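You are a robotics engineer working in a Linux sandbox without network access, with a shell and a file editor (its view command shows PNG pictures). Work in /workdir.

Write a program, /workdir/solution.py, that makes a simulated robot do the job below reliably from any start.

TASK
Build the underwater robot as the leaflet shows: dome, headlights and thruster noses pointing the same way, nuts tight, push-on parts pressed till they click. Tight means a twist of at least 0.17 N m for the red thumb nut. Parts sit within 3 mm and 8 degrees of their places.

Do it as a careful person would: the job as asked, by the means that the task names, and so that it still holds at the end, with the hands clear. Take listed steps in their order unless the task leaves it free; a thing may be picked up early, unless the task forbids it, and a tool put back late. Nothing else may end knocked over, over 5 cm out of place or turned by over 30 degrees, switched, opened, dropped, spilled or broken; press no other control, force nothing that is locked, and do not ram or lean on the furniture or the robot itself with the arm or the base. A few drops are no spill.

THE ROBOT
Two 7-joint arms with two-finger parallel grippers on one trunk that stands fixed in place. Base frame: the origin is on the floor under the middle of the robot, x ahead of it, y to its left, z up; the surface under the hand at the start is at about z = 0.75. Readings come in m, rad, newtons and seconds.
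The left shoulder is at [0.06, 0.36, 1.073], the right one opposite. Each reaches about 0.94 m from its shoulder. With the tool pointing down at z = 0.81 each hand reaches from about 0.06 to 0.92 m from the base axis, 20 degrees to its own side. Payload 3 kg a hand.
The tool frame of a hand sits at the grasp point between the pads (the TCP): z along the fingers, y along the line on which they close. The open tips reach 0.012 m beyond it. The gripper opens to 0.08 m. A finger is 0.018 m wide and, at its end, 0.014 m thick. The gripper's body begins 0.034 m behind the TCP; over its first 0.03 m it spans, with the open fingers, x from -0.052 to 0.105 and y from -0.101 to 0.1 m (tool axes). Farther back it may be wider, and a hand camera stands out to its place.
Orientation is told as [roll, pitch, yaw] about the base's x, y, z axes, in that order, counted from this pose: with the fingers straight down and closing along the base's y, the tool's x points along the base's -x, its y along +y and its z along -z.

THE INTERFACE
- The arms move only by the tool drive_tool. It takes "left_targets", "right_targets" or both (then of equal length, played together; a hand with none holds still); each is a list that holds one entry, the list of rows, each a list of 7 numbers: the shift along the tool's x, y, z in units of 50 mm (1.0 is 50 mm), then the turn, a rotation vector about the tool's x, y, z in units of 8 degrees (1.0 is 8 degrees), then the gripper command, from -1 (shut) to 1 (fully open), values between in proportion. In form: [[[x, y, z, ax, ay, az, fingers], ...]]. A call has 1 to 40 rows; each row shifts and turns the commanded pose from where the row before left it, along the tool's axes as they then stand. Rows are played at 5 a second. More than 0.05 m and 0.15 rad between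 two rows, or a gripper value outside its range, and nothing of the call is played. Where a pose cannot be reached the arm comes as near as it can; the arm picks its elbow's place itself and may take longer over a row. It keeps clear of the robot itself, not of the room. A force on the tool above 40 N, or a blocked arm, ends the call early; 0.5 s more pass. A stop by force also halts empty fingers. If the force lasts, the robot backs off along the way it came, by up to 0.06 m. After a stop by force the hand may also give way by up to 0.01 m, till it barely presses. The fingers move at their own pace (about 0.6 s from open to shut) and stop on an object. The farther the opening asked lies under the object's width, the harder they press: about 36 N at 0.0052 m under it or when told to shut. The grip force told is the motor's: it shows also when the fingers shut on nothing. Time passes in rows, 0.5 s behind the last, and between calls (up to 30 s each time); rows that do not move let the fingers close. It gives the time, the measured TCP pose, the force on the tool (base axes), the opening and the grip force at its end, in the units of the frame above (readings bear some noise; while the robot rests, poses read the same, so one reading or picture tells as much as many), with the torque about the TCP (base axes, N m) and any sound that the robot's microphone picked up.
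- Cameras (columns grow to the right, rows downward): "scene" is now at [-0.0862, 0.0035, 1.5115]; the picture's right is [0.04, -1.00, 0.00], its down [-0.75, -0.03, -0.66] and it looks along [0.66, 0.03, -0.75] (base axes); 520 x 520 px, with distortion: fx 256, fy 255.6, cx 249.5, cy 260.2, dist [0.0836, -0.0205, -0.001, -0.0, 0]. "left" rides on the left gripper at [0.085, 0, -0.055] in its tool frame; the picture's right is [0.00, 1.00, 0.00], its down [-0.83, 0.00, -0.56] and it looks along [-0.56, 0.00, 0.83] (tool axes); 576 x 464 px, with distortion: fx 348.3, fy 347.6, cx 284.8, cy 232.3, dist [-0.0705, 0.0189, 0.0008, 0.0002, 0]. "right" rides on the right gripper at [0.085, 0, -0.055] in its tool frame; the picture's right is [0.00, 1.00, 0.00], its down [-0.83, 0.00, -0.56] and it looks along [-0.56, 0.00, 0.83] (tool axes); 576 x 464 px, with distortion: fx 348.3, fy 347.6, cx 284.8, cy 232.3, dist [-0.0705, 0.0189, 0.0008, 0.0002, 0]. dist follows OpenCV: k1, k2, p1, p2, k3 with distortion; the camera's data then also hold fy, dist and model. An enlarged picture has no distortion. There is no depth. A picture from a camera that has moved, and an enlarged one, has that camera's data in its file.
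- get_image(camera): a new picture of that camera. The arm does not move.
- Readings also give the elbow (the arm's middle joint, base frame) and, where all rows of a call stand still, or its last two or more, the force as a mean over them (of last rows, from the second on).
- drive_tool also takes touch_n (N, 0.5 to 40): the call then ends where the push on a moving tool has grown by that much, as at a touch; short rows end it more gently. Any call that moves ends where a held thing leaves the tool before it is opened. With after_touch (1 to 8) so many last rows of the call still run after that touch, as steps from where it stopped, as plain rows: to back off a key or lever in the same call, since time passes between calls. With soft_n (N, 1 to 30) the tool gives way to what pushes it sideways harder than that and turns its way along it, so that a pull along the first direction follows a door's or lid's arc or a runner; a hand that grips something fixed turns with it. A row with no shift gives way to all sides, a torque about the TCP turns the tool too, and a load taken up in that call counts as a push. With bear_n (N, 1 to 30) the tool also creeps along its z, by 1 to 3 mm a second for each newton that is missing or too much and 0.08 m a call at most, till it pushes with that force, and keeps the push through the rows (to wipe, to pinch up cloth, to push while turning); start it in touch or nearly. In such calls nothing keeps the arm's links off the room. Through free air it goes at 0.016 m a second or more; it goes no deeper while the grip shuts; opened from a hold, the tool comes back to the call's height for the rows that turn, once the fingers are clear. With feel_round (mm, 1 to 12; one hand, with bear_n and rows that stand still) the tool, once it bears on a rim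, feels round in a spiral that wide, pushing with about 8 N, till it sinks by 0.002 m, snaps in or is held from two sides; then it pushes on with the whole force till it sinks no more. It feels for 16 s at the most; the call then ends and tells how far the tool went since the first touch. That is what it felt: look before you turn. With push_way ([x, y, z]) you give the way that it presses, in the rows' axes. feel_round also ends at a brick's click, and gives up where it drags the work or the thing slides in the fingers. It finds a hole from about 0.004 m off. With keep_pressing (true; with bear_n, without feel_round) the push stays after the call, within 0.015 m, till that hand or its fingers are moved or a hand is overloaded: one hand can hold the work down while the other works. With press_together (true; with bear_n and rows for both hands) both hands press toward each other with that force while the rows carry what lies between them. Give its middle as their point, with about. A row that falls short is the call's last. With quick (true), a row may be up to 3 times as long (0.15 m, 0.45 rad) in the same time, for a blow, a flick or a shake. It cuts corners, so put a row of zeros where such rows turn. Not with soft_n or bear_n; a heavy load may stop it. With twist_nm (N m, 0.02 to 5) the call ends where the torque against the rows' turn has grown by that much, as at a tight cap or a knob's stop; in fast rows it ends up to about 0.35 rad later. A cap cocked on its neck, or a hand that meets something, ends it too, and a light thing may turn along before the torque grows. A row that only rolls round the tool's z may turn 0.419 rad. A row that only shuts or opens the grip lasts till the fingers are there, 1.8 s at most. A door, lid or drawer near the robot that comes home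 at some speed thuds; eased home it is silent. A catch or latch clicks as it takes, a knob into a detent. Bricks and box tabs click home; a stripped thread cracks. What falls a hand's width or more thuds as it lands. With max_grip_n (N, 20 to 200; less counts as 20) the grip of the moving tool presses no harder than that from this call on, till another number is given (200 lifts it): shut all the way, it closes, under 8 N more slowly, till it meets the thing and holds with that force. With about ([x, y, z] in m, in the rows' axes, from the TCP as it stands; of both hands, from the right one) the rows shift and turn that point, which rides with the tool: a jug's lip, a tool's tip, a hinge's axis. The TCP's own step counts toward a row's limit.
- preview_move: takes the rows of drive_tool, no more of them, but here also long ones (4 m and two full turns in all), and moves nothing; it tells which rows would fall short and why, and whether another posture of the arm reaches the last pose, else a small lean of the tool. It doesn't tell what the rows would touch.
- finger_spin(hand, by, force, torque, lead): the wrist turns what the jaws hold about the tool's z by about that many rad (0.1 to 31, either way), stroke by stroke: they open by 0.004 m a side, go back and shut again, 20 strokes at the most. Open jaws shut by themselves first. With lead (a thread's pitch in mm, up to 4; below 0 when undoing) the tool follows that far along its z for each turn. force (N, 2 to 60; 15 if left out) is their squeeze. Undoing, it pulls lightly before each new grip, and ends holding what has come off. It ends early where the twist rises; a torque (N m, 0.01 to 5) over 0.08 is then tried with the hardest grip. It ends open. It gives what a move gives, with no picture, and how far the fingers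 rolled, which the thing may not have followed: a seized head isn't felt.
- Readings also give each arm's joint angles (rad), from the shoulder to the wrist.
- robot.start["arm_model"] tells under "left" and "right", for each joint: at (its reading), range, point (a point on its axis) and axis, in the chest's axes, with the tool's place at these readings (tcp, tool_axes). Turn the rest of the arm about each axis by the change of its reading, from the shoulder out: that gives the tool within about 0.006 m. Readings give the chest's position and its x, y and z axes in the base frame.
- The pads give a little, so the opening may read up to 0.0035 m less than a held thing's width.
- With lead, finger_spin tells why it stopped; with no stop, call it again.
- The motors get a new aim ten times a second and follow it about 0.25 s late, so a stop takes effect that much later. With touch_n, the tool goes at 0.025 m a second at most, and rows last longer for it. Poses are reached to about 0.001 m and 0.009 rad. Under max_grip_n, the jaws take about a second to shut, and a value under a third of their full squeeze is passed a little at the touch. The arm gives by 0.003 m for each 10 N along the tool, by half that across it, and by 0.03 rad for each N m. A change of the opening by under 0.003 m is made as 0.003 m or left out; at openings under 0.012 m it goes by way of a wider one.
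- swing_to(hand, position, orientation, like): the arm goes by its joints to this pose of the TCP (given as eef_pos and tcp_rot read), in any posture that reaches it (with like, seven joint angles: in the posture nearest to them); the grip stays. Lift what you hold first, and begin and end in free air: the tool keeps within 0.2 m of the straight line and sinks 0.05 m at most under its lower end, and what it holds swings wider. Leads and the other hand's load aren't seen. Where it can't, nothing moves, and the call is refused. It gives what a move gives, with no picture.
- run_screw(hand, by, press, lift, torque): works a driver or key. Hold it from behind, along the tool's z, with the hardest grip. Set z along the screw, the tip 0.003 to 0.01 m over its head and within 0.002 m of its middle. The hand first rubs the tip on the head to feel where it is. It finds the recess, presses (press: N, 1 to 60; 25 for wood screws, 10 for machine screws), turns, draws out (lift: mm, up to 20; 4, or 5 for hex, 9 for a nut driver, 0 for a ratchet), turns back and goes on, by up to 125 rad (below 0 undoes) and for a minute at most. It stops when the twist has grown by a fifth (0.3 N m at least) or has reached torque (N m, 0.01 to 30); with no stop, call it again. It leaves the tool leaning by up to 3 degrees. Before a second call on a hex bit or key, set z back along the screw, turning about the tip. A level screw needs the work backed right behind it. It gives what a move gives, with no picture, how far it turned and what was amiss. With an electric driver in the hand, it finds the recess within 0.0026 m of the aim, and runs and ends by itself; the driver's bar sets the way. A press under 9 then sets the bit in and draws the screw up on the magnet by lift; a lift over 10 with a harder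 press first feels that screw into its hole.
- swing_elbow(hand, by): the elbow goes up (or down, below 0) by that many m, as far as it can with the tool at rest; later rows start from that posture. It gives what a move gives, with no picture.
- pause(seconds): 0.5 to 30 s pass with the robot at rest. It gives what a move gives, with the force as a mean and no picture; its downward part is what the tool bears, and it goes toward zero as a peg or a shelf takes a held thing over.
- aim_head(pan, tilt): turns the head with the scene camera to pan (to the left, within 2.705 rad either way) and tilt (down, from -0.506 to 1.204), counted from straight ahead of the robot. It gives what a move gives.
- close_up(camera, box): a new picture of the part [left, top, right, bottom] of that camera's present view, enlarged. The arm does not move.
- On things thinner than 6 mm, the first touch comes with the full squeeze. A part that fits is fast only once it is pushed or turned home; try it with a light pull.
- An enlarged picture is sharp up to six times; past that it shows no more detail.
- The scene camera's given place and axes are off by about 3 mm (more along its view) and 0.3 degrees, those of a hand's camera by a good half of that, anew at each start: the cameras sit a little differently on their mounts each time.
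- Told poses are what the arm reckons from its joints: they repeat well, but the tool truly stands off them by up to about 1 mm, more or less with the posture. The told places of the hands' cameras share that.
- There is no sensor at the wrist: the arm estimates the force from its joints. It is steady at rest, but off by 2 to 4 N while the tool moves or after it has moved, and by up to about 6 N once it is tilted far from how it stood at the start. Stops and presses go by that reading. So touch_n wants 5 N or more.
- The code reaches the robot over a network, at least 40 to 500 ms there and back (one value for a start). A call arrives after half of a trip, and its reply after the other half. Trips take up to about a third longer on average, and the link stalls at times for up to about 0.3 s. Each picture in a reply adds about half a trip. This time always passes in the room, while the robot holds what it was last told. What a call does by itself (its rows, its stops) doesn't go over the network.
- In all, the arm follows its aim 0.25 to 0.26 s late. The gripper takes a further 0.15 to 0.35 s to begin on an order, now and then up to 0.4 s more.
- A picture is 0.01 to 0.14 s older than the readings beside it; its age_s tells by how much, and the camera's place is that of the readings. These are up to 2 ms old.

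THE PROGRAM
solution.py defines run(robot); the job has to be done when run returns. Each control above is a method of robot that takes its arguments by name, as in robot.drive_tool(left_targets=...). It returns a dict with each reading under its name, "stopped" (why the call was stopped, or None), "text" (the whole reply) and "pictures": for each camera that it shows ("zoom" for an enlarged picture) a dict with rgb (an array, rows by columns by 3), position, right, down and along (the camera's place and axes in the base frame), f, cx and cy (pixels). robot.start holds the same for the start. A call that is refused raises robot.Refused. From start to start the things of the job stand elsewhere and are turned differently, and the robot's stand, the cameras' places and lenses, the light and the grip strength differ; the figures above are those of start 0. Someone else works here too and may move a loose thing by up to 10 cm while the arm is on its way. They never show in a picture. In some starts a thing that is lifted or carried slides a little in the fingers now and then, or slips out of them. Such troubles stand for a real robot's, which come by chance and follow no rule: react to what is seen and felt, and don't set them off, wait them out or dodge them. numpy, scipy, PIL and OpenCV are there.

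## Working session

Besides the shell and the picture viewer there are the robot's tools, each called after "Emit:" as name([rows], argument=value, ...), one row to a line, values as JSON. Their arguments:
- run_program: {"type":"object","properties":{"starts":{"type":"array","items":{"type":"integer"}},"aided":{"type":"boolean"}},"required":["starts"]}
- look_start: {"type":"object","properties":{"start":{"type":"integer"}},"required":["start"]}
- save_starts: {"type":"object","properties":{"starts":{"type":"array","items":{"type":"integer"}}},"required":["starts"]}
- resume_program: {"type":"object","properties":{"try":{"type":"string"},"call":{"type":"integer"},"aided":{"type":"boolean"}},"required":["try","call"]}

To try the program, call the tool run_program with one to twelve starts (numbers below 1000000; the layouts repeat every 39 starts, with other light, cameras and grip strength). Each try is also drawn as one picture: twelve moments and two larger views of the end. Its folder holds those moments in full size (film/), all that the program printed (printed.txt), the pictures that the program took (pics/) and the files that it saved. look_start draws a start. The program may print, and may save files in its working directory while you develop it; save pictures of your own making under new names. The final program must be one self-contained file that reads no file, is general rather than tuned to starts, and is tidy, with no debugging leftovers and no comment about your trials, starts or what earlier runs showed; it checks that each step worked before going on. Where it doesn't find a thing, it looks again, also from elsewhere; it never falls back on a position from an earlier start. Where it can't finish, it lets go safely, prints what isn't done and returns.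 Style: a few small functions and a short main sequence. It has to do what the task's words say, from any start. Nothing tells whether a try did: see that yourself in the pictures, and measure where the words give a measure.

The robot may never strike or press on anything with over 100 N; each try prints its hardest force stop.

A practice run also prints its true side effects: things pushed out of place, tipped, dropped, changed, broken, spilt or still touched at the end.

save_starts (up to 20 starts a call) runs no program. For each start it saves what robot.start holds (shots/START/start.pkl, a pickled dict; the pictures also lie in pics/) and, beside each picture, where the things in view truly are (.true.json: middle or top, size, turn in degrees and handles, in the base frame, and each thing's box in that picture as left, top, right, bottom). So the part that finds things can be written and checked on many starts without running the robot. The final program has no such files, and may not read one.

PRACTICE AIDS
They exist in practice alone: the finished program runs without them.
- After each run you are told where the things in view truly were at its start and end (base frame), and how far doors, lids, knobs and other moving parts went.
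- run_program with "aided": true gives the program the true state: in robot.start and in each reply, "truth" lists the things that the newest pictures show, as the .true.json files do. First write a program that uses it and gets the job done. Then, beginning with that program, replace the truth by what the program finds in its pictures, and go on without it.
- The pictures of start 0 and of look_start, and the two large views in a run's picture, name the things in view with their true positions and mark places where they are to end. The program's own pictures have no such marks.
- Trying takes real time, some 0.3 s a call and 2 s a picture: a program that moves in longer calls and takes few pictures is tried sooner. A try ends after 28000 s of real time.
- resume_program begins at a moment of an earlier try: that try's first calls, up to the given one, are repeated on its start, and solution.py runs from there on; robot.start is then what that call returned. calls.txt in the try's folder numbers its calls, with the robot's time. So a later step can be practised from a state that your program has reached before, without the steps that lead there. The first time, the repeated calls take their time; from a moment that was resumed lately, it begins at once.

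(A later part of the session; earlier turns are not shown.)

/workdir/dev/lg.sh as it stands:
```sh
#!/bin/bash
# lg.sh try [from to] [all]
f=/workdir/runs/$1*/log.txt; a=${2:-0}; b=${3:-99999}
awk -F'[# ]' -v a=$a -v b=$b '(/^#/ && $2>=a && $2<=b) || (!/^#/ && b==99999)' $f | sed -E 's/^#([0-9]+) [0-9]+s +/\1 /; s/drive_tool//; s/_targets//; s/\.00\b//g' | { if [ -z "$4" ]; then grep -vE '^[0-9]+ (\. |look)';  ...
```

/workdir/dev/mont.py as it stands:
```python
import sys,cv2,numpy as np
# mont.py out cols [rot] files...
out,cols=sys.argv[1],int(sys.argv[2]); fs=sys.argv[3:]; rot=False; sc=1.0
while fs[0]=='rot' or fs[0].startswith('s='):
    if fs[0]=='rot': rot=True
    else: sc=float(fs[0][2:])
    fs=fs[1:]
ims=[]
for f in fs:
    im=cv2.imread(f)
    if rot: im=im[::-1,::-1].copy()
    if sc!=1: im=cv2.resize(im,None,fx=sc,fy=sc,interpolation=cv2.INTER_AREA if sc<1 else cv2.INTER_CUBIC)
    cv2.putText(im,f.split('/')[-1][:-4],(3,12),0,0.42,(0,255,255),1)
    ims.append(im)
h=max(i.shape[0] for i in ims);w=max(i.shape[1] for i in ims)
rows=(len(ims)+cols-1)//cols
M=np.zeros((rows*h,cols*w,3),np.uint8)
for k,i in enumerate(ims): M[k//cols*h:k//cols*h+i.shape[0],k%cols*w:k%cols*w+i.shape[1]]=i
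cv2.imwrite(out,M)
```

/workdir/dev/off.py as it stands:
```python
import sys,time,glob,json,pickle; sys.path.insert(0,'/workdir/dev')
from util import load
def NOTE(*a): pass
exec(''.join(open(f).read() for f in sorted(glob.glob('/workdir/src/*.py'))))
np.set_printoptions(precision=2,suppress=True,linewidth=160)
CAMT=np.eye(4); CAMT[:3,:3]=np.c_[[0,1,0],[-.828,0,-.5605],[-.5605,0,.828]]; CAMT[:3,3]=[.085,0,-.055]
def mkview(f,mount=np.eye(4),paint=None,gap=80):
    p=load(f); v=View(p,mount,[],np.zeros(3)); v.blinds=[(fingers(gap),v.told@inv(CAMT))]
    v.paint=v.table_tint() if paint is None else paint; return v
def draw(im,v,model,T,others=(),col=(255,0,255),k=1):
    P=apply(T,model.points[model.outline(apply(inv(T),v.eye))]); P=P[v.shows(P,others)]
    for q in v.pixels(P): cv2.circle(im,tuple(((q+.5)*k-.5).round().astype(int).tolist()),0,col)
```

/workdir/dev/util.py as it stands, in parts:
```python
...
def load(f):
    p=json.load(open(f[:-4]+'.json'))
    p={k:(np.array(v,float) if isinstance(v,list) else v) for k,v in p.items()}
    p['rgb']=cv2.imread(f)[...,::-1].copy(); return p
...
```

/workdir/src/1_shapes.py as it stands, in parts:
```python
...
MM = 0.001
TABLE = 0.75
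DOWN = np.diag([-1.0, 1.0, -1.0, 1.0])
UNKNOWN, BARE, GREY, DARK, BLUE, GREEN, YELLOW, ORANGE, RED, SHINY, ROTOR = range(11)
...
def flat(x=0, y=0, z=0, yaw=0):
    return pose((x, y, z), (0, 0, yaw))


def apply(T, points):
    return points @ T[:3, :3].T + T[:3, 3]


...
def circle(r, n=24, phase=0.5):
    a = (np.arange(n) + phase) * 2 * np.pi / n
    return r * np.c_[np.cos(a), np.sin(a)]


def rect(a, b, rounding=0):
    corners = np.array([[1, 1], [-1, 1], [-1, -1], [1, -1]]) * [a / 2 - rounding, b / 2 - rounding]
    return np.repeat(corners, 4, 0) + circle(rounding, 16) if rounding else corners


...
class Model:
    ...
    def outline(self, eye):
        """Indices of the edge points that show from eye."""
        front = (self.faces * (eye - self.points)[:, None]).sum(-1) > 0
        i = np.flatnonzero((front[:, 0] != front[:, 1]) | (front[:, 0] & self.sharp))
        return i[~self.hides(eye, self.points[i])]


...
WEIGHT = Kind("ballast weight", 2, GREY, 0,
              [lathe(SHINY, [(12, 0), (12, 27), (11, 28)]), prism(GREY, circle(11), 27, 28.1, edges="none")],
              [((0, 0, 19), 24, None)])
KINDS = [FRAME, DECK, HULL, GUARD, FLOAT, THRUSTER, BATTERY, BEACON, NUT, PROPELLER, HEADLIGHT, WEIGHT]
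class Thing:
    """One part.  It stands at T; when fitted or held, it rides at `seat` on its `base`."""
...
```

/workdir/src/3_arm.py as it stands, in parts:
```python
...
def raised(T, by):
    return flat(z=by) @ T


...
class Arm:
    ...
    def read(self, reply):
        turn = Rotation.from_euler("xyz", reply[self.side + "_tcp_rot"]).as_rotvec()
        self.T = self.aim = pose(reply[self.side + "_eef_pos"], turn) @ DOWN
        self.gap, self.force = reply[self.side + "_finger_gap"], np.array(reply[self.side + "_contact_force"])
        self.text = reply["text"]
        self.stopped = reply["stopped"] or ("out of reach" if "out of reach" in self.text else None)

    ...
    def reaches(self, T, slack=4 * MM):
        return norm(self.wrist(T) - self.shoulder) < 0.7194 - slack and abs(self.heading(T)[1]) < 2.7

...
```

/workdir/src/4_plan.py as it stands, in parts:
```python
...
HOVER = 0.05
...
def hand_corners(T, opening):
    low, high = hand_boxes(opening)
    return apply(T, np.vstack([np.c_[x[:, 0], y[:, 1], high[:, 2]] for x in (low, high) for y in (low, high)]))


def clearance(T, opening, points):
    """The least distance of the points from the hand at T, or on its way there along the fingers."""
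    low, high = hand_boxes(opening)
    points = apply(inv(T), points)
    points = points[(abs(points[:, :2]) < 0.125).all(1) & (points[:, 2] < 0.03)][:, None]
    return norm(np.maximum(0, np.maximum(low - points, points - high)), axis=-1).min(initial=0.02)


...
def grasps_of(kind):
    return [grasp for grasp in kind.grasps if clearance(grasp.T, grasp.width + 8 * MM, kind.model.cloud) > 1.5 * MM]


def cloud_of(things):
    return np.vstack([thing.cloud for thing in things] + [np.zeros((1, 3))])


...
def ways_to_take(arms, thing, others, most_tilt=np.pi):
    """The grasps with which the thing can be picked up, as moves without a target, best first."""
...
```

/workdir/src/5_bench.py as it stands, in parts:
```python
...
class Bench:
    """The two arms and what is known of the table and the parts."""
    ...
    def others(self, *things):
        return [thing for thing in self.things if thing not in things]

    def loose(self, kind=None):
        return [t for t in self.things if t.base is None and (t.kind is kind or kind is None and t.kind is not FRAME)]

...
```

View /workdir/start0/pics/000_scene.png

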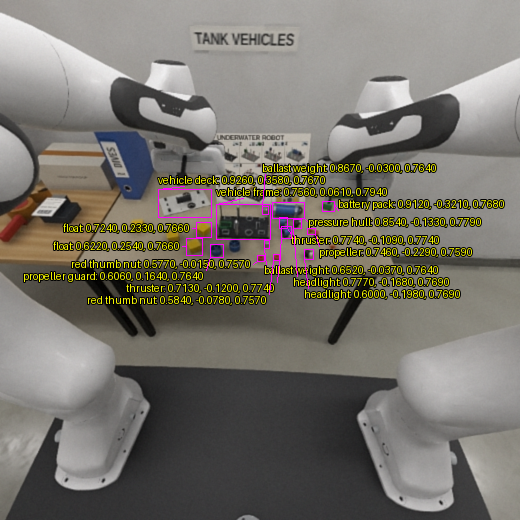

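View /workdir/runs/017_start1/film.png

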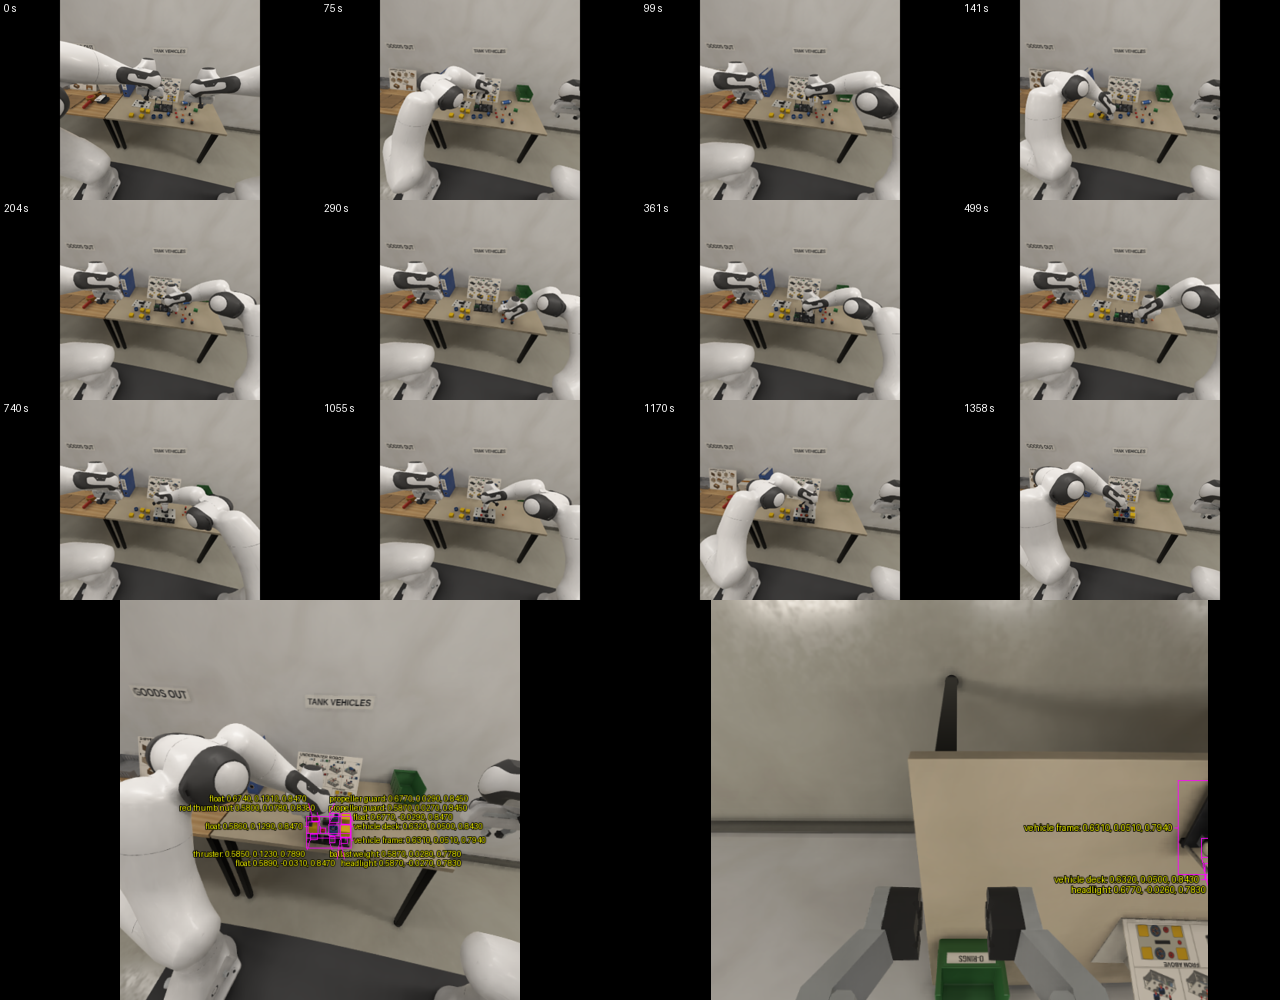

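```bash
cd /workdir; W=170 dev/lg.sh 017_start1 | grep -v "fit \|seen" | head -150; cat runs/017_start1/printed.txt
```

```text
0 > overview
16 > prepare
16 > calibrate
25 > calibrate
36 > move_aside propeller guard@[618.97 165.63 750]10.40
36 > take propeller guard@[618.97 165.63 750]10.40 left cost 0.1 tilt 0 rank 0 to [590 220 750]
44 > put_down propeller guard@[617.21 166.17 750]10.51 left cost 0.1 tilt 0 rank 0 to [590 220 750]
53 > prepare
53 > move_aside propeller guard@[631.25 91.74 750]36.26
53 > take propeller guard@[631.25 91.74 750]36.26 left cost 0.1 tilt 0 rank 0 to [700 390 750]
59 > put_down propeller guard@[634.05 92.59 750]36.56 left cost 0.1 tilt 0 rank 0 to [700 390 750]
68 > prepare
68 > move_aside thumb nut@[655.39 -82.38 750]-0
68 > take thumb nut@[655.39 -82.38 750]-0 right cost 1.1 tilt 7 rank 0 to [650 -170 750]
76 > put_down thumb nut@[656.61 -83.49 750]-0 right cost 1.1 tilt 7 rank 0 to [650 -170 750]
85 > prepare
85 > move_aside thruster@[666.84 8.22 750]-126.90
85 > take thruster@[666.84 8.22 750]-126.90 right cost 0.6 tilt 0 rank 0 to [750 -120 750]
91 > put_down thruster@[667.89 7.56 750]-127.12 right cost 0.6 tilt 0 rank 0 to [750 -120 750]
100 TROUBLE a ballast weight is not where it was
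100 > overview
114 > prepare
114 > move_aside thumb nut@[717.04 -74.11 750]-0
114 > take thumb nut@[717.04 -74.11 750]-0 right cost 9.7 tilt 21 rank 0 to [750 -180 750]
122 > put_down thumb nut@[716.94 -73.19 750]-0 right cost 9.7 tilt 21 rank 0 to [750 -180 750]
131 > prepare
131 > bring_frame
131 > take frame@[781.74 76.13 750]-88.63 left cost 0.0 tilt 0 rank 0 to [630 50 750]
145 > prepare
145 > install ballast weight[22 45]
145 > take ballast weight@[775.73 -68.10 750]0 right cost 1.2 tilt 0 rank 0 to [677.19 29.96 764.79]
153 > insert ballast weight@[774.95 -69.23 750]0 frame@[631.94 51.23 750.47]-89.13 ballast weight[22 45]
162 insert ballast weight left -0.39 off [0.78 -0.37 -0.39]
167 verify ballast weight [-0.13 -0.85 0.22] [0.47 -0.14 0.03] 0.90
167 > install ballast weight[22 -45]
167 > take ballast weight@[794.74 -139.77 750]0 right cost 1.2 tilt 0 rank 0 to [584.89 27.24 763.94]
173 > insert ballast weight@[794.71 -140.20 750]0 frame@[629.63 49.89 750.15]-89.13 ballast weight[22 -45]
179 insert ballast weight left 0.48 off [-0.26 0.13 0.48]
184 verify ballast weight [0.57 0.18 0.63] [0.06 0.44 0.01] 0.93
184 > install battery pack[-81 0]
184 > take battery pack@[794.40 -292.59 750]72.25 right cost 0.7 tilt 0 rank 1 to [628.62 130.99 763.95]
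190 > insert battery pack@[795.33 -293.85 750]72.95 frame@[629.95 49.96 750.16]-89.12 battery pack[-81 0]
202 insert battery pack left 9.03 off [0.02 -0.02 9.03]
203 pressed 20 0.73 [-5.20 -6.40 14] True
208 verify battery pack [0.16 1.01 1.48] [0.27 -0.22 0.11] 0.86
208 > install headlight[76 45]
208 > take headlight@[714.91 -221.32 750]-124.42 right cost 0.6 tilt 0 rank 0 to [676.17 -25.50 764.55]
214 > insert headlight@[714.87 -221.26 750]-124.42 frame@[630.28 49.88 750.09]-89.26 headlight[76 45]
220 insert headlight left 5.72 off [-0.08 -0.06 5.73]
221 pressed 20 -0.67 [-6.30 -4 17.40] True
226 verify headlight [0.48 0.37 -0.35] [-0.04 -0.16 -0.03] 0.90
226 > install headlight[76 -45]
226 > take headlight@[597.99 -226.69 750]-90.05 right cost 0.7 tilt 0 rank 0 to [585.55 -26.34 764.19]
232 > insert headlight@[598.02 -226.63 750]-90.24 frame@[629.49 50.29 750.26]-89.14 headlight[76 -45]
238 insert headlight left 7.81 off [0.36 0.13 7.81]
239 pressed 20 0.01 [-6 -5.40 19.10] True
244 verify headlight [0.70 0.07 0.31] [-0.02 -0.51 -0.16] 0.90
244 > install thruster[-76 45]
244 > take thruster@[598.46 -135.52 750]-84.96 right cost 4.2 tilt 0 rank 0 to [673.68 127.35 763.76]
250 > insert thruster@[598.66 -135.34 750]-85.08 frame@[629.78 50.72 749.69]-89.24 thruster[-76 45]
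259 insert thruster left 2.54 off [-0.40 0.73 2.54]
260 pressed 20 0.66 [-7.90 -7.80 19] True
265 verify thruster [-0.31 -0.39 0.44] [-0.21 0.36 0.52] 0.96
265 > install thruster[-76 -45]
265 > take thruster@[751.25 -121.72 750]-118.32 right cost 4.2 tilt 0 rank 0 to [584.25 125.79 763.25]
271 > insert thruster@[750.39 -121.27 750]-118.18 frame@[630.24 50.30 749.71]-89.31 thruster[-76 -45]
280 insert thruster left 7.02 off [0.59 0.27 7.01]
281 pressed 20 0.91 [-6.20 -6.80 17] True
286 verify thruster [0.08 0.06 0.93] [0.29 0.11 0.11] 0.93
286 > install pressure hull[12.05 0]
286 > move_aside pressure hull@[903.30 -185.48 750]-66.31
286 > take pressure hull@[903.30 -185.48 750]-66.31 right cost 3.0 tilt 26 rank 2 to [820 -300 750]
292 > put_down pressure hull@[904.54 -186.18 750]-66.19 right cost 3.0 tilt 26 rank 2 to [820 -300 750]
301 > install pressure hull[12.05 0]
301 > take pressure hull@[820.63 -299.11 750]-118.54 right cost 6.6 tilt 17 rank 0 to [630.11 38.66 764.14]
307 > insert pressure hull@[820.26 -299.11 750]-118.61 frame@[630.04 50.67 750.11]-89.28 pressure hull[12.05 0]
313 insert pressure hull left 0.89 off [-0.23 0.24 0.89]
318 verify pressure hull [-0.01 -0.40 0.74] [-0.12 0.07 0.07] 0.92
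318 > install deck[0 0]
318 > take deck@[819.26 357.31 750]-94.11 left cost 0.5 tilt 0 rank 1 to [629.55 50.65 825.77]
326 > insert deck@[817.50 356.81 750]-94.09 frame@[630 50.46 749.77]-89.27 deck[0 0]
335 insert deck left 0.83 off [0.34 0.52 0.83]
340 verify deck [0.07 -0.01 0.10] [-0.23 0.08 0.04] 0.94
340 > install thumb nut[-28 50]
340 > take thumb nut@[649.27 -169.73 750]0 right cost 1.2 tilt 0 rank 0 to [681.72 78.99 830.82]
348 > insert thumb nut@[649.93 -169.92 750]0 deck@[632.29 50.01 826.60]-88.89 thumb nut[-28 50]
357 insert thumb nut left 6.44 off [-0.31 -0.43 6.44]
358 spun 856
359 spun 853.20
360 spun 853.30
365 verify thumb nut [-0.71 0.04 0.17] [0.26 -0.17 -0.03] 0.90
365 > install thumb nut[-28 -50]
365 > take thumb nut@[748.94 -180.19 750]-0 right cost 1.2 tilt 0 rank 0 to [580.35 76.91 830.89]
371 > insert thumb nut@[748.88 -180.14 750]-0 deck@[630.85 49.76 827.26]-89.02 thumb nut[-28 -50]
377 insert thumb nut left 6.16 off [0.20 -0.42 6.16]
378 spun 852.10
379 spun 848.50
380 spun 848.20
385 verify thumb nut [0.21 0.62 1.01] [0.02 -0.10 0.09] 0.97
385 > install propeller[22 45]
385 > take propeller@[646.62 -237.12 750]9.09 right cost 1.2 tilt 0 rank 0 to [675.96 29.24 833.44]
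391 > insert propeller@[646.58 -237.24 750]9.94 deck@[630.50 50.17 827.12]-88.66 propeller[22 45]
397 insert propeller left 1.32 off [0.42 -0.33 1.32]
398 pressed 20 -0.07 [-5.60 -4.60 19.60] True
403 verify propeller [-0.45 -0.42 1.26] [0.29 0.56 -0.16] 0.80
403 > install propeller[22 -45]
403 > take propeller@[702.67 -148.60 750]41.81 right cost 1.2 tilt 0 rank 0 to [585.91 26.74 833.24]
408 TROUBLE the fingers met something beside the propeller
408 > install propeller[22 -45]
408 > take propeller@[703.02 -148.60 750]39.44 right cost 1.2 tilt 0 rank 0 to [585.91 26.74 833.24]
414 > insert propeller@[703.30 -148.82 750]39.53 deck@[630.42 49.77 827.45]-88.66 propeller[22 -45]
420 insert propeller left 2.44 off [0.58 0.21 2.44]
421 pressed 20 0.94 [-6.30 -5.40 19.10] True
426 verify propeller [-0.06 -0.29 1.50] [0.14 0.04 -0.06] 0.77
426 > install beacon[-80 0]
426 > take beacon@[805.88 -181.79 750]0 right cost 0.2 tilt 0 rank 0 to [628.67 130.16 830.74]
432 > insert beacon@[805.36 -182.03 750]0 deck@[630.51 50.17 826.95]-88.70 beacon[-80 0]
441 insert beacon left 1.06 off [0.51 0.29 1.07]
442 pressed 20 -0.23 [-7.80 -4.40 19.70] True
447 verify beacon [0.59 0.42 -1] [0.40 -0.18 0.04] 0.99
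447 > install propeller guard[22 45]
447 > take propeller guard@[700.81 389.75 750]31.89 left cost 0.4 tilt 0 rank 0 to [675.86 28.82 831.66]
455 > insert propeller guard@[700.69 389.46 750]31.87 deck@[630.42 49.84 827.34]-88.77 propeller guard[22 45]
464 insert propeller guard left 1.44 off [0.09 -0.30 1.44]
465 pressed 20 0.25 [-9 5 18.60] True
470 verify propeller guard [0.21 -0.44 -0.46] [-0.67 -0.10 -0.20] 0.89
470 > install propeller guard[22 -45]
470 > take propeller guard@[589.19 220.21 750]10.64 left cost 1.1 tilt 0 rank 0 to [588.11 27.22 830.24]
476 > insert propeller guard@[589.69 220.46 750]10.86 deck@[632.59 50.28 826.45]-88.64 propeller guard[22 -45]
485 insert propeller guard left 1.33 off [0.38 0.02 1.33]
486 pressed 20 -0.26 [-7 5 18.70] True
491 verify propeller guard [-0.05 -0.32 -0.07] [-0.75 0.73 0.63] 0.91
491 > install float[80 44]
491 > take float@[687.38 243.18 750]91.36 left cost 0.0 tilt 0 rank 0 to [678.61 -28.23 830.94]
497 > insert float@[685.69 243.45 750]91.84 deck@[632.62 50.62 826.48]-88.55 float[80 44]
506 insert float left 1.11 off [-0.01 -0.60 1.10]
507 pressed 20 -0.30 [-6.90 4.90 18.70] True
512 verify float [-0.34 -0.12 -0.61] [0.31 0.13 0.09] 0.99
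512 > install float[80 -44]
512 > take float@[599.94 407.53 750]3.94 left cost 0.1 tilt 0 rank 0 to [590.30 -30.58 830.38]
518 > insert float@[597.72 407.23 750]5.63 deck@[632.41 50.44 826.44]-88.64 float[80 -44]
527 insert float left 2.10 off [0.21 0.73 2.10]
528 pressed 20 0.60 [-7.70 5.50 17.90] True
533 verify float [0.71 0.30 -0.05] [-0.20 -0.24 -0.29] 0.98
533 > install float[-80 44]
533 > take float@[696.23 312.33 750]80.50 left cost 3.1 tilt 0 rank 0 to [674.79 131.63 830.46]
539 > insert float@[694.54 311.93 750]81.57 deck@[632.63 50.65 826.41]-88.71 float[-80 44]
548 insert float left 1.48 off [-0.16 0.54 1.47]
549 pressed 20 0.08 [-8.10 4.60 19.20] True
554 verify float [-0.60 0.05 -0.35] [-0.02 0.19 0.48] 0.98
```

```bash
cd /workdir; for s in 0 2 3 4 5; do echo "== $s"; W=200 dev/lg.sh 017_start$s | grep -B4 "TROUBLE" | grep -v "fit " | head -70; done
```

```text
== 0
66 > prepare
66 > move_aside propeller guard@[606.08 164.07 750]95.23
66 > take propeller guard@[606.08 164.07 750]95.23 left cost 0.0 tilt 0 rank 0 to [590 330 750]
71 seen propeller guard [606.35 163.47 750] moved [0.27 -0.60 -0] 60.15 score 0.92
71 TROUBLE the propeller guard stands otherwise than it seemed
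71 > prepare
71 > move_aside propeller guard@[606.35 163.47 750]155.38
71 > take propeller guard@[606.35 163.47 750]155.38 left cost 0.0 tilt 0 rank 0 to [590 330 750]
74 seen propeller guard [606.12 163.56 750] moved [-0.23 0.09 -0] 60.07 score 0.92
74 TROUBLE the propeller guard stands otherwise than it seemed
--
89 > prepare
89 > move_aside propeller guard@[633.79 92.80 750]5.23
89 > take propeller guard@[633.79 92.80 750]5.23 left cost 0.6 tilt 0 rank 0 to [810 260 750]
92 seen propeller guard [633.79 92.80 750] moved [0 0 0] 0 score 0
92 TROUBLE a propeller guard is not where it was
--
173 verify ballast weight [-0.43 -0.99 0.44] [0.35 -0.20 -0.02] 0.83
173 > install ballast weight[22 -45]
173 > move_aside ballast weight@[865.92 -29.28 750]0
173 TROUBLE there is no way to move the ballast weight aside
173 > install ballast weight[22 -45]
173 > move_aside ballast weight@[865.92 -29.28 750]0
173 TROUBLE there is no way to move the ballast weight aside
173 > install ballast weight[22 -45]
173 > move_aside ballast weight@[865.92 -29.28 750]0
173 TROUBLE there is no way to move the ballast weight aside
173 > install ballast weight[22 -45]
173 > move_aside ballast weight@[865.92 -29.28 750]0
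173 TROUBLE there is no way to move the ballast weight aside
173 > install ballast weight[22 -45]
173 > move_aside ballast weight@[865.92 -29.28 750]0
173 TROUBLE there is no way to move the ballast weight aside
173 > install ballast weight[22 -45]
173 > move_aside ballast weight@[865.92 -29.28 750]0
173 TROUBLE there is no way to move the ballast weight aside
173 > install ballast weight[22 -45]
173 > move_aside ballast weight@[865.92 -29.28 750]0
173 TROUBLE there is no way to move the ballast weight aside
173 > install ballast weight[22 -45]
173 > move_aside ballast weight@[865.92 -29.28 750]0
173 TROUBLE there is no way to move the ballast weight aside
173 > install ballast weight[22 -45]
173 > move_aside ballast weight@[865.92 -29.28 750]0
173 TROUBLE there is no way to move the ballast weight aside
173 > install ballast weight[22 -45]
173 > move_aside ballast weight@[865.92 -29.28 750]0
173 TROUBLE there is no way to move the ballast weight aside
173 > install ballast weight[22 -45]
173 > move_aside ballast weight@[865.92 -29.28 750]0
173 TROUBLE there is no way to move the ballast weight aside
173 > install ballast weight[22 -45]
173 > move_aside ballast weight@[865.92 -29.28 750]0
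173 TROUBLE there is no way to move the ballast weight aside
173 > install ballast weight[22 -45]
173 > move_aside ballast weight@[865.92 -29.28 750]0
173 TROUBLE there is no way to move the ballast weight aside
173 > install ballast weight[22 -45]
173 > move_aside ballast weight@[865.92 -29.28 750]0
173 TROUBLE there is no way to move the ballast weight aside
== 2
240 > install pressure hull[12.05 0]
240 > move_aside pressure hull@[882.68 -54.82 750]-69
240 > take pressure hull@[882.68 -54.82 750]-69 right cost 3.5 tilt 34 rank 1 to [780 -260 750]
243 seen pressure hull [882.68 -54.82 750] moved [0 0 0] 0 score 0
243 TROUBLE a pressure hull is not where it was
--
523 > take float@[670.06 334.98 750]12.97 left cost 3.3 tilt 0 rank 1 to [694.53 89.76 831.47]
526 seen float [668.81 335.72 750] moved [-1.24 0.74 -0] -0.15 score 0.95
526 seen float [693.41 404.41 750] moved [-1.12 0.80 -0] -0.70 score 0.97
529 > insert float@[668.81 335.72 750]12.82 deck@[651.68 9.15 827.22]-89.20 float[-80 44]
530 TROUBLE the left arm was stopped on its way: stopped in row 9 (left hand): the held thing left the tool; the commanded pose is now the measured one
== 3
235 verify thruster [-0.09 -0.27 0.36] [0.17 0.23 0.40] 0.97
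235 > install thruster[-76 -45]
235 > take thruster@[714.17 -162.41 750]75.63 right cost 4.4 tilt 0 rank 0 to [606.38 104.47 763.37]
238 seen thruster [713.94 -162.54 750] moved [-0.24 -0.12 -0] -178.83 score 0.89
238 TROUBLE the thruster stands otherwise than it seemed
== 4
36 > move_aside thruster@[598.76 -15.64 750]57.50
36 > take thruster@[598.76 -15.64 750]57.50 left cost 0.2 tilt 0 rank 0 to [590 -150 750]
41 seen thruster [596.21 -12.95 750] moved [-2.55 2.69 -0] 178.34 score 0.92
41 seen thumb nut [613.20 -87.20 750] moved [-2.26 4.07 0] 0 score 0.87
41 TROUBLE the thruster stands otherwise than it seemed
--
139 verify ballast weight [-0.93 -0.68 0.26] [0.08 -0.43 -0.01] 0.86
139 > install ballast weight[22 -45]
139 > move_aside ballast weight@[877.84 -7.86 750]0
139 TROUBLE there is no way to move the ballast weight aside
139 > install ballast weight[22 -45]
139 > move_aside ballast weight@[877.84 -7.86 750]0
139 TROUBLE there is no way to move the ballast weight aside
139 > install ballast weight[22 -45]
139 > move_aside ballast weight@[877.84 -7.86 750]0
139 TROUBLE there is no way to move the ballast weight aside
139 > install ballast weight[22 -45]
139 > move_aside ballast weight@[877.84 -7.86 750]0
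139 TROUBLE there is no way to move the ballast weight aside
139 > install ballast weight[22 -45]
139 > move_aside ballast weight@[877.84 -7.86 750]0
139 TROUBLE there is no way to move the ballast weight aside
139 > install ballast weight[22 -45]
139 > move_aside ballast weight@[877.84 -7.86 750]0
139 TROUBLE there is no way to move the ballast weight aside
139 > install ballast weight[22 -45]
139 > move_aside ballast weight@[877.84 -7.86 750]0
139 TROUBLE there is no way to move the ballast weight aside
139 > install ballast weight[22 -45]
139 > move_aside ballast weight@[877.84 -7.86 750]0
139 TROUBLE there is no way to move the ballast weight aside
139 > install ballast weight[22 -45]
139 > move_aside ballast weight@[877.84 -7.86 750]0
139 TROUBLE there is no way to move the ballast weight aside
139 > install ballast weight[22 -45]
139 > move_aside ballast weight@[877.84 -7.86 750]0
139 TROUBLE there is no way to move the ballast weight aside
139 > install ballast weight[22 -45]
139 > move_aside ballast weight@[877.84 -7.86 750]0
139 TROUBLE there is no way to move the ballast weight aside
139 > install ballast weight[22 -45]
139 > move_aside ballast weight@[877.84 -7.86 750]0
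139 TROUBLE there is no way to move the ballast weight aside
139 > install ballast weight[22 -45]
139 > move_aside ballast weight@[877.84 -7.86 750]0
139 TROUBLE there is no way to move the ballast weight aside
139 > install ballast weight[22 -45]
139 > move_aside ballast weight@[877.84 -7.86 750]0
139 TROUBLE there is no way to move the ballast weight aside
== 5
36 > move_aside thruster@[592.50 -63.94 750]60.11
36 > take thruster@[592.50 -63.94 750]60.11 right cost 0.2 tilt 0 rank 0 to [660 -170 750]
39 seen thruster [593.39 -66.23 750] moved [0.89 -2.29 -0] 175.92 score 0.97
39 seen propeller [591.84 -181.19 750] moved [0.49 -3.53 0] -0 score 0.88
39 TROUBLE the thruster stands otherwise than it seemed
--
54 seen thruster [661.04 -169.38 750] moved [1.04 0.62 -0] -0.07 score 0.92
54 seen thumb nut [748.02 -209.03 750] moved [0.57 -1.20 -0] -0 score 0.41
54 TROUBLE a thumb nut is not where it was
--
68 > move_aside propeller guard@[634.19 148.05 750]85.30
68 > take propeller guard@[634.19 148.05 750]85.30 right cost 0.0 tilt 0 rank 0 to [590 210 750]
73 seen propeller guard [700.03 93.81 750] moved [1.70 -1.21 0] 6.53 score 0.70
73 seen propeller guard [630.65 147.19 750] moved [-3.54 -0.86 0] 57.52 score 0.93
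73 TROUBLE the propeller guard stands otherwise than it seemed
```

```bash
cd /workdir; W=170 dev/lg.sh 017_start5 | grep  "> take\|TROUBLE\|> put"; grep -n "STOP" runs/017_start*/log.txt | grep -v "touch\|grown" | cut -c1-260 | head -40
```

```text
36 > take thruster@[592.50 -63.94 750]60.11 right cost 0.2 tilt 0 rank 0 to [660 -170 750]
39 TROUBLE the thruster stands otherwise than it seemed
39 > take thruster@[593.39 -66.23 750]-123.98 right cost 0.3 tilt 0 rank 1 to [660 -170 750]
45 > put_down thruster@[595.55 -68.29 750]-123.83 right cost 0.3 tilt 0 rank 1 to [660 -170 750]
54 TROUBLE a thumb nut is not where it was
68 > take propeller guard@[634.19 148.05 750]85.30 right cost 0.0 tilt 0 rank 0 to [590 210 750]
73 TROUBLE the propeller guard stands otherwise than it seemed
73 > take propeller guard@[630.65 147.19 750]142.82 right cost 0.0 tilt 0 rank 0 to [590 210 750]
79 > put_down propeller guard@[630.84 147.07 750]142.73 right cost 0.0 tilt 0 rank 0 to [590 210 750]
88 > take propeller guard@[701.98 91.57 750]93.82 left cost 0.1 tilt 0 rank 0 to [590 290 750]
96 > put_down propeller guard@[700.40 93.49 750]93.43 left cost 0.1 tilt 0 rank 0 to [590 290 750]
105 > take thumb nut@[702.65 28.01 750]-0 left cost 0.5 tilt 0 rank 0 to [710 180 750]
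111 > put_down thumb nut@[703.23 27.97 750]-0 left cost 0.5 tilt 0 rank 0 to [710 180 750]
120 > take thumb nut@[710.38 179.94 750]-0 left cost 0.1 tilt 0 rank 0 to [710 180 750]
126 > put_down thumb nut@[710.34 179.75 750]-0 left cost 0.1 tilt 0 rank 0 to [710 180 750]
135 > take thumb nut@[710.07 180.67 750]-0 left cost 0.2 tilt 0 rank 0 to [710 190 750]
141 > put_down thumb nut@[710.26 180.72 750]-0 left cost 0.2 tilt 0 rank 0 to [710 190 750]
150 > take thumb nut@[711.24 190.26 750]-0 left cost 0.1 tilt 0 rank 0 to [710 190 750]
156 > put_down thumb nut@[710.97 190.35 750]-0 left cost 0.1 tilt 0 rank 0 to [710 190 750]
165 > take thumb nut@[709.63 190.61 750]-0 left cost 0.1 tilt 0 rank 0 to [710 190 750]
171 > put_down thumb nut@[709.52 190.35 750]-0 left cost 0.1 tilt 0 rank 0 to [710 190 750]
180 > take thumb nut@[709.92 190.62 750]-0 left cost 0.1 tilt 0 rank 0 to [710 190 750]
186 > put_down thumb nut@[709.93 190.61 750]-0 left cost 0.1 tilt 0 rank 0 to [710 190 750]
195 > take thumb nut@[709.94 190.56 750]-0 left cost 0.1 tilt 0 rank 0 to [710 190 750]
201 > put_down thumb nut@[709.71 190.24 750]-0 left cost 0.1 tilt 0 rank 0 to [710 190 750]
210 > take thumb nut@[710.03 190.19 750]-0 left cost 0.1 tilt 0 rank 0 to [710 190 750]
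216 > put_down thumb nut@[709.87 190.23 750]-0 left cost 0.1 tilt 0 rank 0 to [710 190 750]
225 > take thumb nut@[710.78 190 750]-0 left cost 0.1 tilt 0 rank 0 to [710 190 750]
231 > put_down thumb nut@[710.54 190.14 750]-0 left cost 0.1 tilt 0 rank 0 to [710 190 750]
runs/017_start1/log.txt:556:#360 847s    . finger_spin {'hand': 'right', 'by': 31, 'torque': 0.25, 'lead': 1.0} [680.00 79.30 853.30] [-0.80 -1.60 58.67] gap 36.00 F [0.80 0.30 -1.90] q [0.47 0.92 0.21 1.25 -0.21 0.96 -0.31] STOP t the wrist rose to the torque
runs/017_start1/log.txt:590:#380 1035s    . finger_spin {'hand': 'right', 'by': 31, 'torque': 0.25, 'lead': 1.0} [580.10 78.90 848.20] [0.06 0.23 82.91] gap 36.40 F [-1.10 -0.70 -0.50] q [0.41 0.71 0.34 1.67 -0.31 0.82 -0.56] STOP t the wrist rose to the torqu
runs/017_start2/log.txt:505:#327 737s    . finger_spin {'hand': 'right', 'by': 31, 'torque': 0.25, 'lead': 1.0} [700.90 36.60 847.40] [0.80 -0.23 99.87] gap 36.30 F [1.70 0.40 -0.90] q [0.33 0.96 0.34 1.22 -0.31 1.02 -1.05] STOP t the wrist rose to the torque 
runs/017_start2/log.txt:562:#362 941s    . finger_spin {'hand': 'right', 'by': 31, 'torque': 0.25, 'lead': 1.0} [600.00 37.00 850.80] [0.17 0.69 27.50] gap 37.20 F [0.20 1.50 -1.60] q [0.52 0.65 0.13 1.72 -0.10 0.79 0.21] STOP t the wrist rose to the torque as
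runs/017_start2/log.txt:611:#391 982s    . drive_tool {'right_targets': 1} [665.60 -218.60 770.50] [0.23 0.11 68.53] gap 11.20 F [0.80 1.10 -0.70] q [0.07 0.70 0.15 1.90 -0.19 0.56 -0.84] STOP row 1 (right hand): the force on the tool passed its limit at 40 N 
runs/017_start2/log.txt:845:#530 1192s    . drive_tool {'left_targets': 18} [676.40 267.90 923.20] [0.00 -0.11 -55.12] gap 0.00 F [1.00 0.20 -0.70] q [-0.07 0.41 0.24 1.93 -0.13 0.82 -0.73] STOP row 9 (left hand): the held thing left the tool heard: thud | sto
runs/017_start3/log.txt:521:#330 706s    . finger_spin {'hand': 'right', 'by': 31, 'torque': 0.25, 'lead': 1.0} [701.30 55.10 849.80] [-0.57 -0.40 100.90] gap 36.20 F [1.40 -0.20 -1.60] q [0.36 0.98 0.33 1.18 -0.31 1.02 -1.05] STOP t the wrist rose to the torq
runs/017_start3/log.txt:555:#350 887s    . finger_spin {'hand': 'right', 'by': 31, 'torque': 0.25, 'lead': 1.0} [600.70 57.20 850.30] [0.00 -1.32 86.92] gap 36.20 F [0.10 0.20 -0.30] q [0.35 0.71 0.35 1.67 -0.29 0.80 -0.69] STOP t the wrist rose to the torque 
```

```bash
cd /workdir; W=330 dev/lg.sh 017_start2 384 394 all; echo; W=330 dev/lg.sh 017_start1 403 415 all; echo; W=330 dev/lg.sh 017_start1 385 392 all
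```

```text
385 fit deck moved [0.11 0.23 -0.07] [0 0 0.09] share 0.96
385 fit propeller moved [-0.32 -0.08 0.74] [0.60 0.67 0.07] share 0.71
385 verify propeller [-0.32 -0.08 0.74] [0.60 0.67 0.07] 0.71
385 > install propeller[22 -45]
385 > take propeller@[665.56 -219.11 750]35.37 right cost 1.2 tilt 0 rank 0 to [607.34 -14.61 833.38]
386 .  {'right': 10} [665.30 -219.20 816.90] [0.11 0.11 65.32] gap 20.50 F [-0.50 0.80 -0.40] q [0.07 0.60 0.16 1.93 -0.16 0.63 -0.81]  
388 seen propeller [665.23 -219.15 750] moved [-0.32 -0.04 0] 3.30 score 0.87
389 .  {'right': 2} [665.20 -219.10 803.60] [0.23 0.11 68.58] gap 20.50 F [0.40 1.90 -1.50] q [0.06 0.63 0.17 1.92 -0.17 0.61 -0.85]  
390 .  {'right': 1, 'touch_n': 8} [665.60 -219.30 769] [0.23 0.11 68.53] gap 20.50 F [0.40 -0.30 -0.70] q [0.07 0.70 0.15 1.90 -0.19 0.55 -0.84]  
391 .  {'right': 1} [665.60 -218.60 770.50] [0.23 0.11 68.53] gap 11.20 F [0.80 1.10 -0.70] q [0.07 0.70 0.15 1.90 -0.19 0.56 -0.84] STOP row 1 (right hand): the force on the tool passed its limit at 40 N (the readings are from after the stop) stops so far: 1, the hardest at 40 N
391 > insert propeller@[665.23 -219.15 750]38.66 deck@[652.22 7.72 827.66]-89.58 propeller[22 -45]
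392 .  {'right': 11} [607.20 -13.50 872.40] [-0.29 -0.23 60.79] gap 11.20 F [0.40 0 -1.20] q [0.34 0.56 0.24 1.83 -0.19 0.76 -0.38]  stops so far: 1, the hardest at 40 N
394 fit deck moved [0.53 0.11 -0.70] [-0 -0 -0.03] share 0.82
394 fit propeller moved [0.18 -0.30 -0] [0 -0 0.07] share 0.49
394 fit propeller moved [1.49 0.02 -0.52] [2.63 -4.58 -0.04] share 0.80

403 fit deck moved [-0.03 0.17 -0.05] [0 0 0.06] share 0.95
403 fit propeller moved [-0.45 -0.42 1.26] [0.29 0.56 -0.16] share 0.80
403 verify propeller [-0.45 -0.42 1.26] [0.29 0.56 -0.16] 0.80
403 > install propeller[22 -45]
403 > take propeller@[702.67 -148.60 750]41.81 right cost 1.2 tilt 0 rank 0 to [585.91 26.74 833.24]
404 .  {'right': 9} [701.60 -148.60 815.40] [-0.11 0.11 101.30] gap 20.20 F [-0.50 -0.10 -0.80] q [0.03 0.76 0.33 1.68 -0.33 0.75 -1.25]  
406 seen propeller [703.02 -148.60 750] moved [0.35 0 0] -2.38 score 0.89
407 .  {'right': 2} [702.10 -149.10 803.40] [-0.11 0.11 99.52] gap 20.20 F [-0.10 0.70 -0.50] q [0.04 0.78 0.31 1.68 -0.33 0.74 -1.22]  
408 .  {'right': 1, 'touch_n': 8} [702.30 -148.90 769.60] [0 0.11 99.52] gap 20.20 F [-1.20 0.80 0.70] q [0.05 0.85 0.29 1.65 -0.35 0.69 -1.21] STOP row 1 (right hand): the force on the tool changed by as much as was asked 
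408 TROUBLE the fingers met something beside the propeller
408 > install propeller[22 -45]
408 > take propeller@[703.02 -148.60 750]39.44 right cost 1.2 tilt 0 rank 0 to [585.91 26.74 833.24]
409 .  {'right': 8} [703.20 -148.80 820.70] [0 0.11 99.41] gap 20.20 F [0.30 0.50 -1.30] q [0.03 0.75 0.33 1.68 -0.32 0.76 -1.23]  
411 seen propeller [703.30 -148.82 750] moved [0.28 -0.22 0] 0.10 score 0.87
412 .  {'right': 2} [703.10 -148.50 806.20] [-0.11 0.11 99.52] gap 20.20 F [0.90 -0.30 0.30] q [0.04 0.78 0.32 1.67 -0.33 0.74 -1.22]  
413 .  {'right': 1, 'touch_n': 8} [703.20 -148.90 770.70] [-0.11 0.11 99.52] gap 20.20 F [-0.20 1.50 -0.70] q [0.05 0.85 0.29 1.65 -0.35 0.70 -1.21]  
414 .  {'right': 1} [703.20 -149 770.60] [0 0.11 99.52] gap 11.20 F [-0.30 1.40 -0.70] q [0.05 0.85 0.29 1.65 -0.35 0.70 -1.21]  
414 > insert propeller@[703.30 -148.82 750]39.53 deck@[630.42 49.77 827.45]-88.66 propeller[22 -45]
415 .  {'right': 11} [585.90 27.40 872.50] [-0.11 0 91.33] gap 11.20 F [-1.10 0 -0.30] q [0.28 0.60 0.39 1.80 -0.30 0.80 -0.77]  

385 fit deck moved [-0.08 -0.51 -0.31] [0 0 0.21] share 0.96
385 fit thumb nut moved [0.21 0.62 1.01] [0.02 -0.10 0.09] share 0.97
385 verify thumb nut [0.21 0.62 1.01] [0.02 -0.10 0.09] 0.97
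385 > install propeller[22 45]
385 > take propeller@[646.62 -237.12 750]9.09 right cost 1.2 tilt 0 rank 0 to [675.96 29.24 833.44]
386 .  {'right': 13} [645.80 -237.50 820.90] [0.23 -0.06 53.97] gap 20.20 F [-0.60 0.10 -1.10] q [0.02 0.54 0.18 2.03 -0.16 0.59 -0.63]  
388 seen propeller [646.58 -237.24 750] moved [-0.03 -0.12 0] 0.84 score 0.86
389 .  {'right': 2} [646.40 -237.50 805.70] [-0.23 0.23 54.89] gap 20.20 F [-0.40 1.30 -0.70] q [0.03 0.57 0.17 2.02 -0.18 0.56 -0.63]  
390 .  {'right': 1, 'touch_n': 8} [645.80 -237.50 770.70] [-0.11 0.23 54.89] gap 20.20 F [-0.20 0.50 -0.10] q [0.04 0.65 0.15 2 -0.20 0.51 -0.61]  
391 .  {'right': 1} [645.80 -237.50 770.90] [-0.23 0.23 54.89] gap 11.20 F [-0.20 0.60 0] q [0.04 0.65 0.15 2 -0.20 0.51 -0.61]  
391 > insert propeller@[646.58 -237.24 750]9.94 deck@[630.50 50.17 827.12]-88.66 propeller[22 45]
392 .  {'right': 12} [675.40 28.70 872.70] [-0.69 0.23 76.20] gap 11.20 F [0.70 1.10 -1.70] q [0.34 0.80 0.30 1.42 -0.28 0.95 -0.62]  
```

```bash
cd /workdir; W=250 dev/lg.sh 017_start1 96 114 | head; W=250 dev/lg.sh 017_start2 523 560 | head -30; cat runs/017_start1/calls.txt | sed -n 95,103p | cut -c1-200; ls runs/017_start1/pics | head -30
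```

```text
100 seen thruster [751.02 -121.29 750] moved [1.02 -1.29 -0] -0.02 score 0.90
100 seen ballast weight [794.71 -140.17 750] moved [0.73 -0.93 0] 0 score 0.29
100 TROUBLE a ballast weight is not where it was
100 > overview
114 > prepare
114 > move_aside thumb nut@[717.04 -74.11 750]-0
114 > take thumb nut@[717.04 -74.11 750]-0 right cost 9.7 tilt 21 rank 0 to [750 -180 750]
523 fit deck moved [-0.61 0.37 -0.08] [0 0 0.03] share 0.77
523 fit float moved [-0.80 0.14 -0.34] [0.35 0.31 0.29] share 0.99
523 verify float [-0.80 0.14 -0.34] [0.35 0.31 0.29] 0.99
523 > install float[-80 44]
523 > take float@[670.06 334.98 750]12.97 left cost 3.3 tilt 0 rank 1 to [694.53 89.76 831.47]
526 seen float [668.81 335.72 750] moved [-1.24 0.74 -0] -0.15 score 0.95
526 seen float [693.41 404.41 750] moved [-1.12 0.80 -0] -0.70 score 0.97
529 > insert float@[668.81 335.72 750]12.82 deck@[651.68 9.15 827.22]-89.20 float[-80 44]
530 TROUBLE the left arm was stopped on its way: stopped in row 9 (left hand): the held thing left the tool; the commanded pose is now the measured one
530 > overview
546 > install float[-80 44]
546 > take float@[693.41 404.41 750]-1.96 left cost 3.1 tilt 0 rank 0 to [694.53 89.76 831.47]
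549 seen float [692.98 404.38 750] moved [-0.43 -0.04 -0] -0.05 score 0.93
552 > insert float@[692.98 404.38 750]-2.01 deck@[651.68 9.15 827.22]-89.20 float[-80 44]
555 fit deck moved [0.88 -0.09 -0.53] [-0 -0 -0.23] share 1
555 fit float moved [0.12 0.58 0.01] [-0 0 -0.16] share 0.84
555 fit float moved [0.91 0.56 -0.31] [-0 -0.49 -0.16] share 0.92
558 fit deck moved [-0.23 -0.05 -0.04] [0 0 0.04] share 0.95
558 fit float moved [0.15 0.65 0.13] [0 -0 0.22] share 0.91
558 fit float moved [0.05 0.66 0.23] [0 0.06 0.22] share 0.98
95 217.7 s drive_tool
96 219.1 s drive_tool
97 220.5 s drive_tool
98 221.5 s drive_tool
99 223.0 s pause
100 223.2 s get_image
101 227.1 s drive_tool
102 228.5 s pause
103 228.8 s get_image
000_left.json
000_left.png
000_right.json
000_right.png
000_scene.json
000_scene.png
006_right.json
006_right.png
010_right.json
010_right.png
017_left.json
017_left.png
021_left.json
021_left.png
025_left.json
025_left.png
029_left.json
029_left.png
033_left.json
033_left.png
040_right.json
040_right.png
044_right.json
044_right.png
048_right.json
048_right.png
055_left.json
055_left.png
062_left.json
062_left.png
```

```bash
cd /workdir; cat > dev/st.py <<'EOF'
exec(open('/workdir/dev/off.py').read())
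class FakeArm(Arm):
    def __init__(s, side):
        s.side, s.sign = side, 1 if side=='left' else -1
        s.home = flat(0.43, 0.45 * s.sign, 1.08) @ DOWN; s.T=s.aim=s.home; s.gap=0.08
def bench_of(run, n=None):
    st=pickle.load(open(f'/workdir/runs/{run}/states.pkl','rb')); d=st[max(st) if n is None else n][1]
    b=Bench.__new__(Bench); b.arms=[FakeArm('right'),FakeArm('left')]
    for k,v in d.items():
        if k not in('arms','things'): setattr(b,k,v)
    b.things=[Thing(KINDS[k],T) for k,T,_ in d['things']]
    for t,(_,_,bb) in zip(b.things,d['things']):
        t.base=None if bb is None else next(a for a in b.arms if a.side==bb) if isinstance(bb,str) else b.things[bb]
    for a,v in zip(b.arms,d['arms']): a.mount,a.opening,a.shoulder,a.paint=v
    return b
def plan_view(b,out,extra=()):
    im=np.full((560,1100,3),230,np.uint8); px=lambda P:np.c_[550-P[:,1]*1000,560-(P[:,0]-0.48)*1000].astype(int)
    if b.outline is not None: cv2.polylines(im,[px(b.outline[:,0]).astype(np.int32)],True,(0,0,0))
    cols={DARK:(40,40,40),GREY:(120,120,120),BLUE:(200,80,0),YELLOW:(0,200,220),GREEN:(0,150,0),RED:(0,0,220),ORANGE:(0,130,255)}
    for t in b.things:
        for q in px(t.cloud): cv2.circle(im,tuple(q.tolist()),0,cols[t.kind.colour])
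    if b.site is not None: cv2.polylines(im,[px(apply(b.site,np.c_[rect(.22,.136),np.zeros(4)])).astype(np.int32)],True,(255,0,255))
    for a in b.arms:
        for r in (.8,.89): cv2.circle(im,tuple(px(a.shoulder[None])[0].tolist()),int(r*1000),(200,200,150))
    cv2.imwrite(out,im)
EOF
python3 - <<'EOF'
exec(open('dev/st.py').read())
for run in ('017_start0','017_start4'):
    b=bench_of(run); plan_view(b,f'/tmp/{run}.png')
    t=b.loose(WEIGHT)[0]; pts=cloud_of(b.others(t))
    print(t.T[:3,3], len(ways_to_take(b.arms,t,b.others(t))))
    from collections import Counter
    C=Counter()
    for arm,g in product(b.arms,grasps_of(t.kind)):
        T=t.T@g.T
        if not arm.reaches(T): C['reach']+=1; continue
        if not arm.reaches(raised(T,HOVER)): C['reachhover']+=1; continue
        corners, wrist = hand_corners(T, g.width+8*MM), arm.wrist(T)
        behind = corners[:, 0] - max(0.885, T[0, 3] + 0.045) - 0.3 * (corners[:, 2] - TABLE)
        under = pts[norm(pts[:, :2] - wrist[:2], axis=1) < 0.15, 2].max(initial=TABLE)
        k=(arm.side,corners[:, 2].min() < TABLE + 2 * MM, behind.max() > 0, wrist[2] - under < 0.07, clearance(T,g.width+8*MM,pts)<2*MM)
        C[k]+=1
    print(C)
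b=bench_of('017_start5'); plan_view(b,'/tmp/s5.png')
EOF
python3 dev/mont.py /tmp/m.png 1 s=0.7 /tmp/017_start0.png /tmp/017_start4.png /tmp/s5.png
```

```text
[ 0.87 -0.03  0.75] 0
Counter({'reach': 603, ('right', np.False_, np.False_, np.True_, np.True_): 8, ('right', np.False_, np.False_, np.False_, np.True_): 6, ('right', np.True_, np.False_, np.True_, np.True_): 4, ('right', np.True_, np.True_, np.True_, np.True_): 1, ('right', np.False_, np.True_, np.False_, np.True_): 1, ('right', np.True_, np.True_, np.False_, np.True_): 1})
[ 0.88 -0.01  0.75] 0
Counter({'reach': 620, ('right', np.True_, np.False_, np.True_, np.True_): 2, ('right', np.False_, np.False_, np.True_, np.True_): 2})
```

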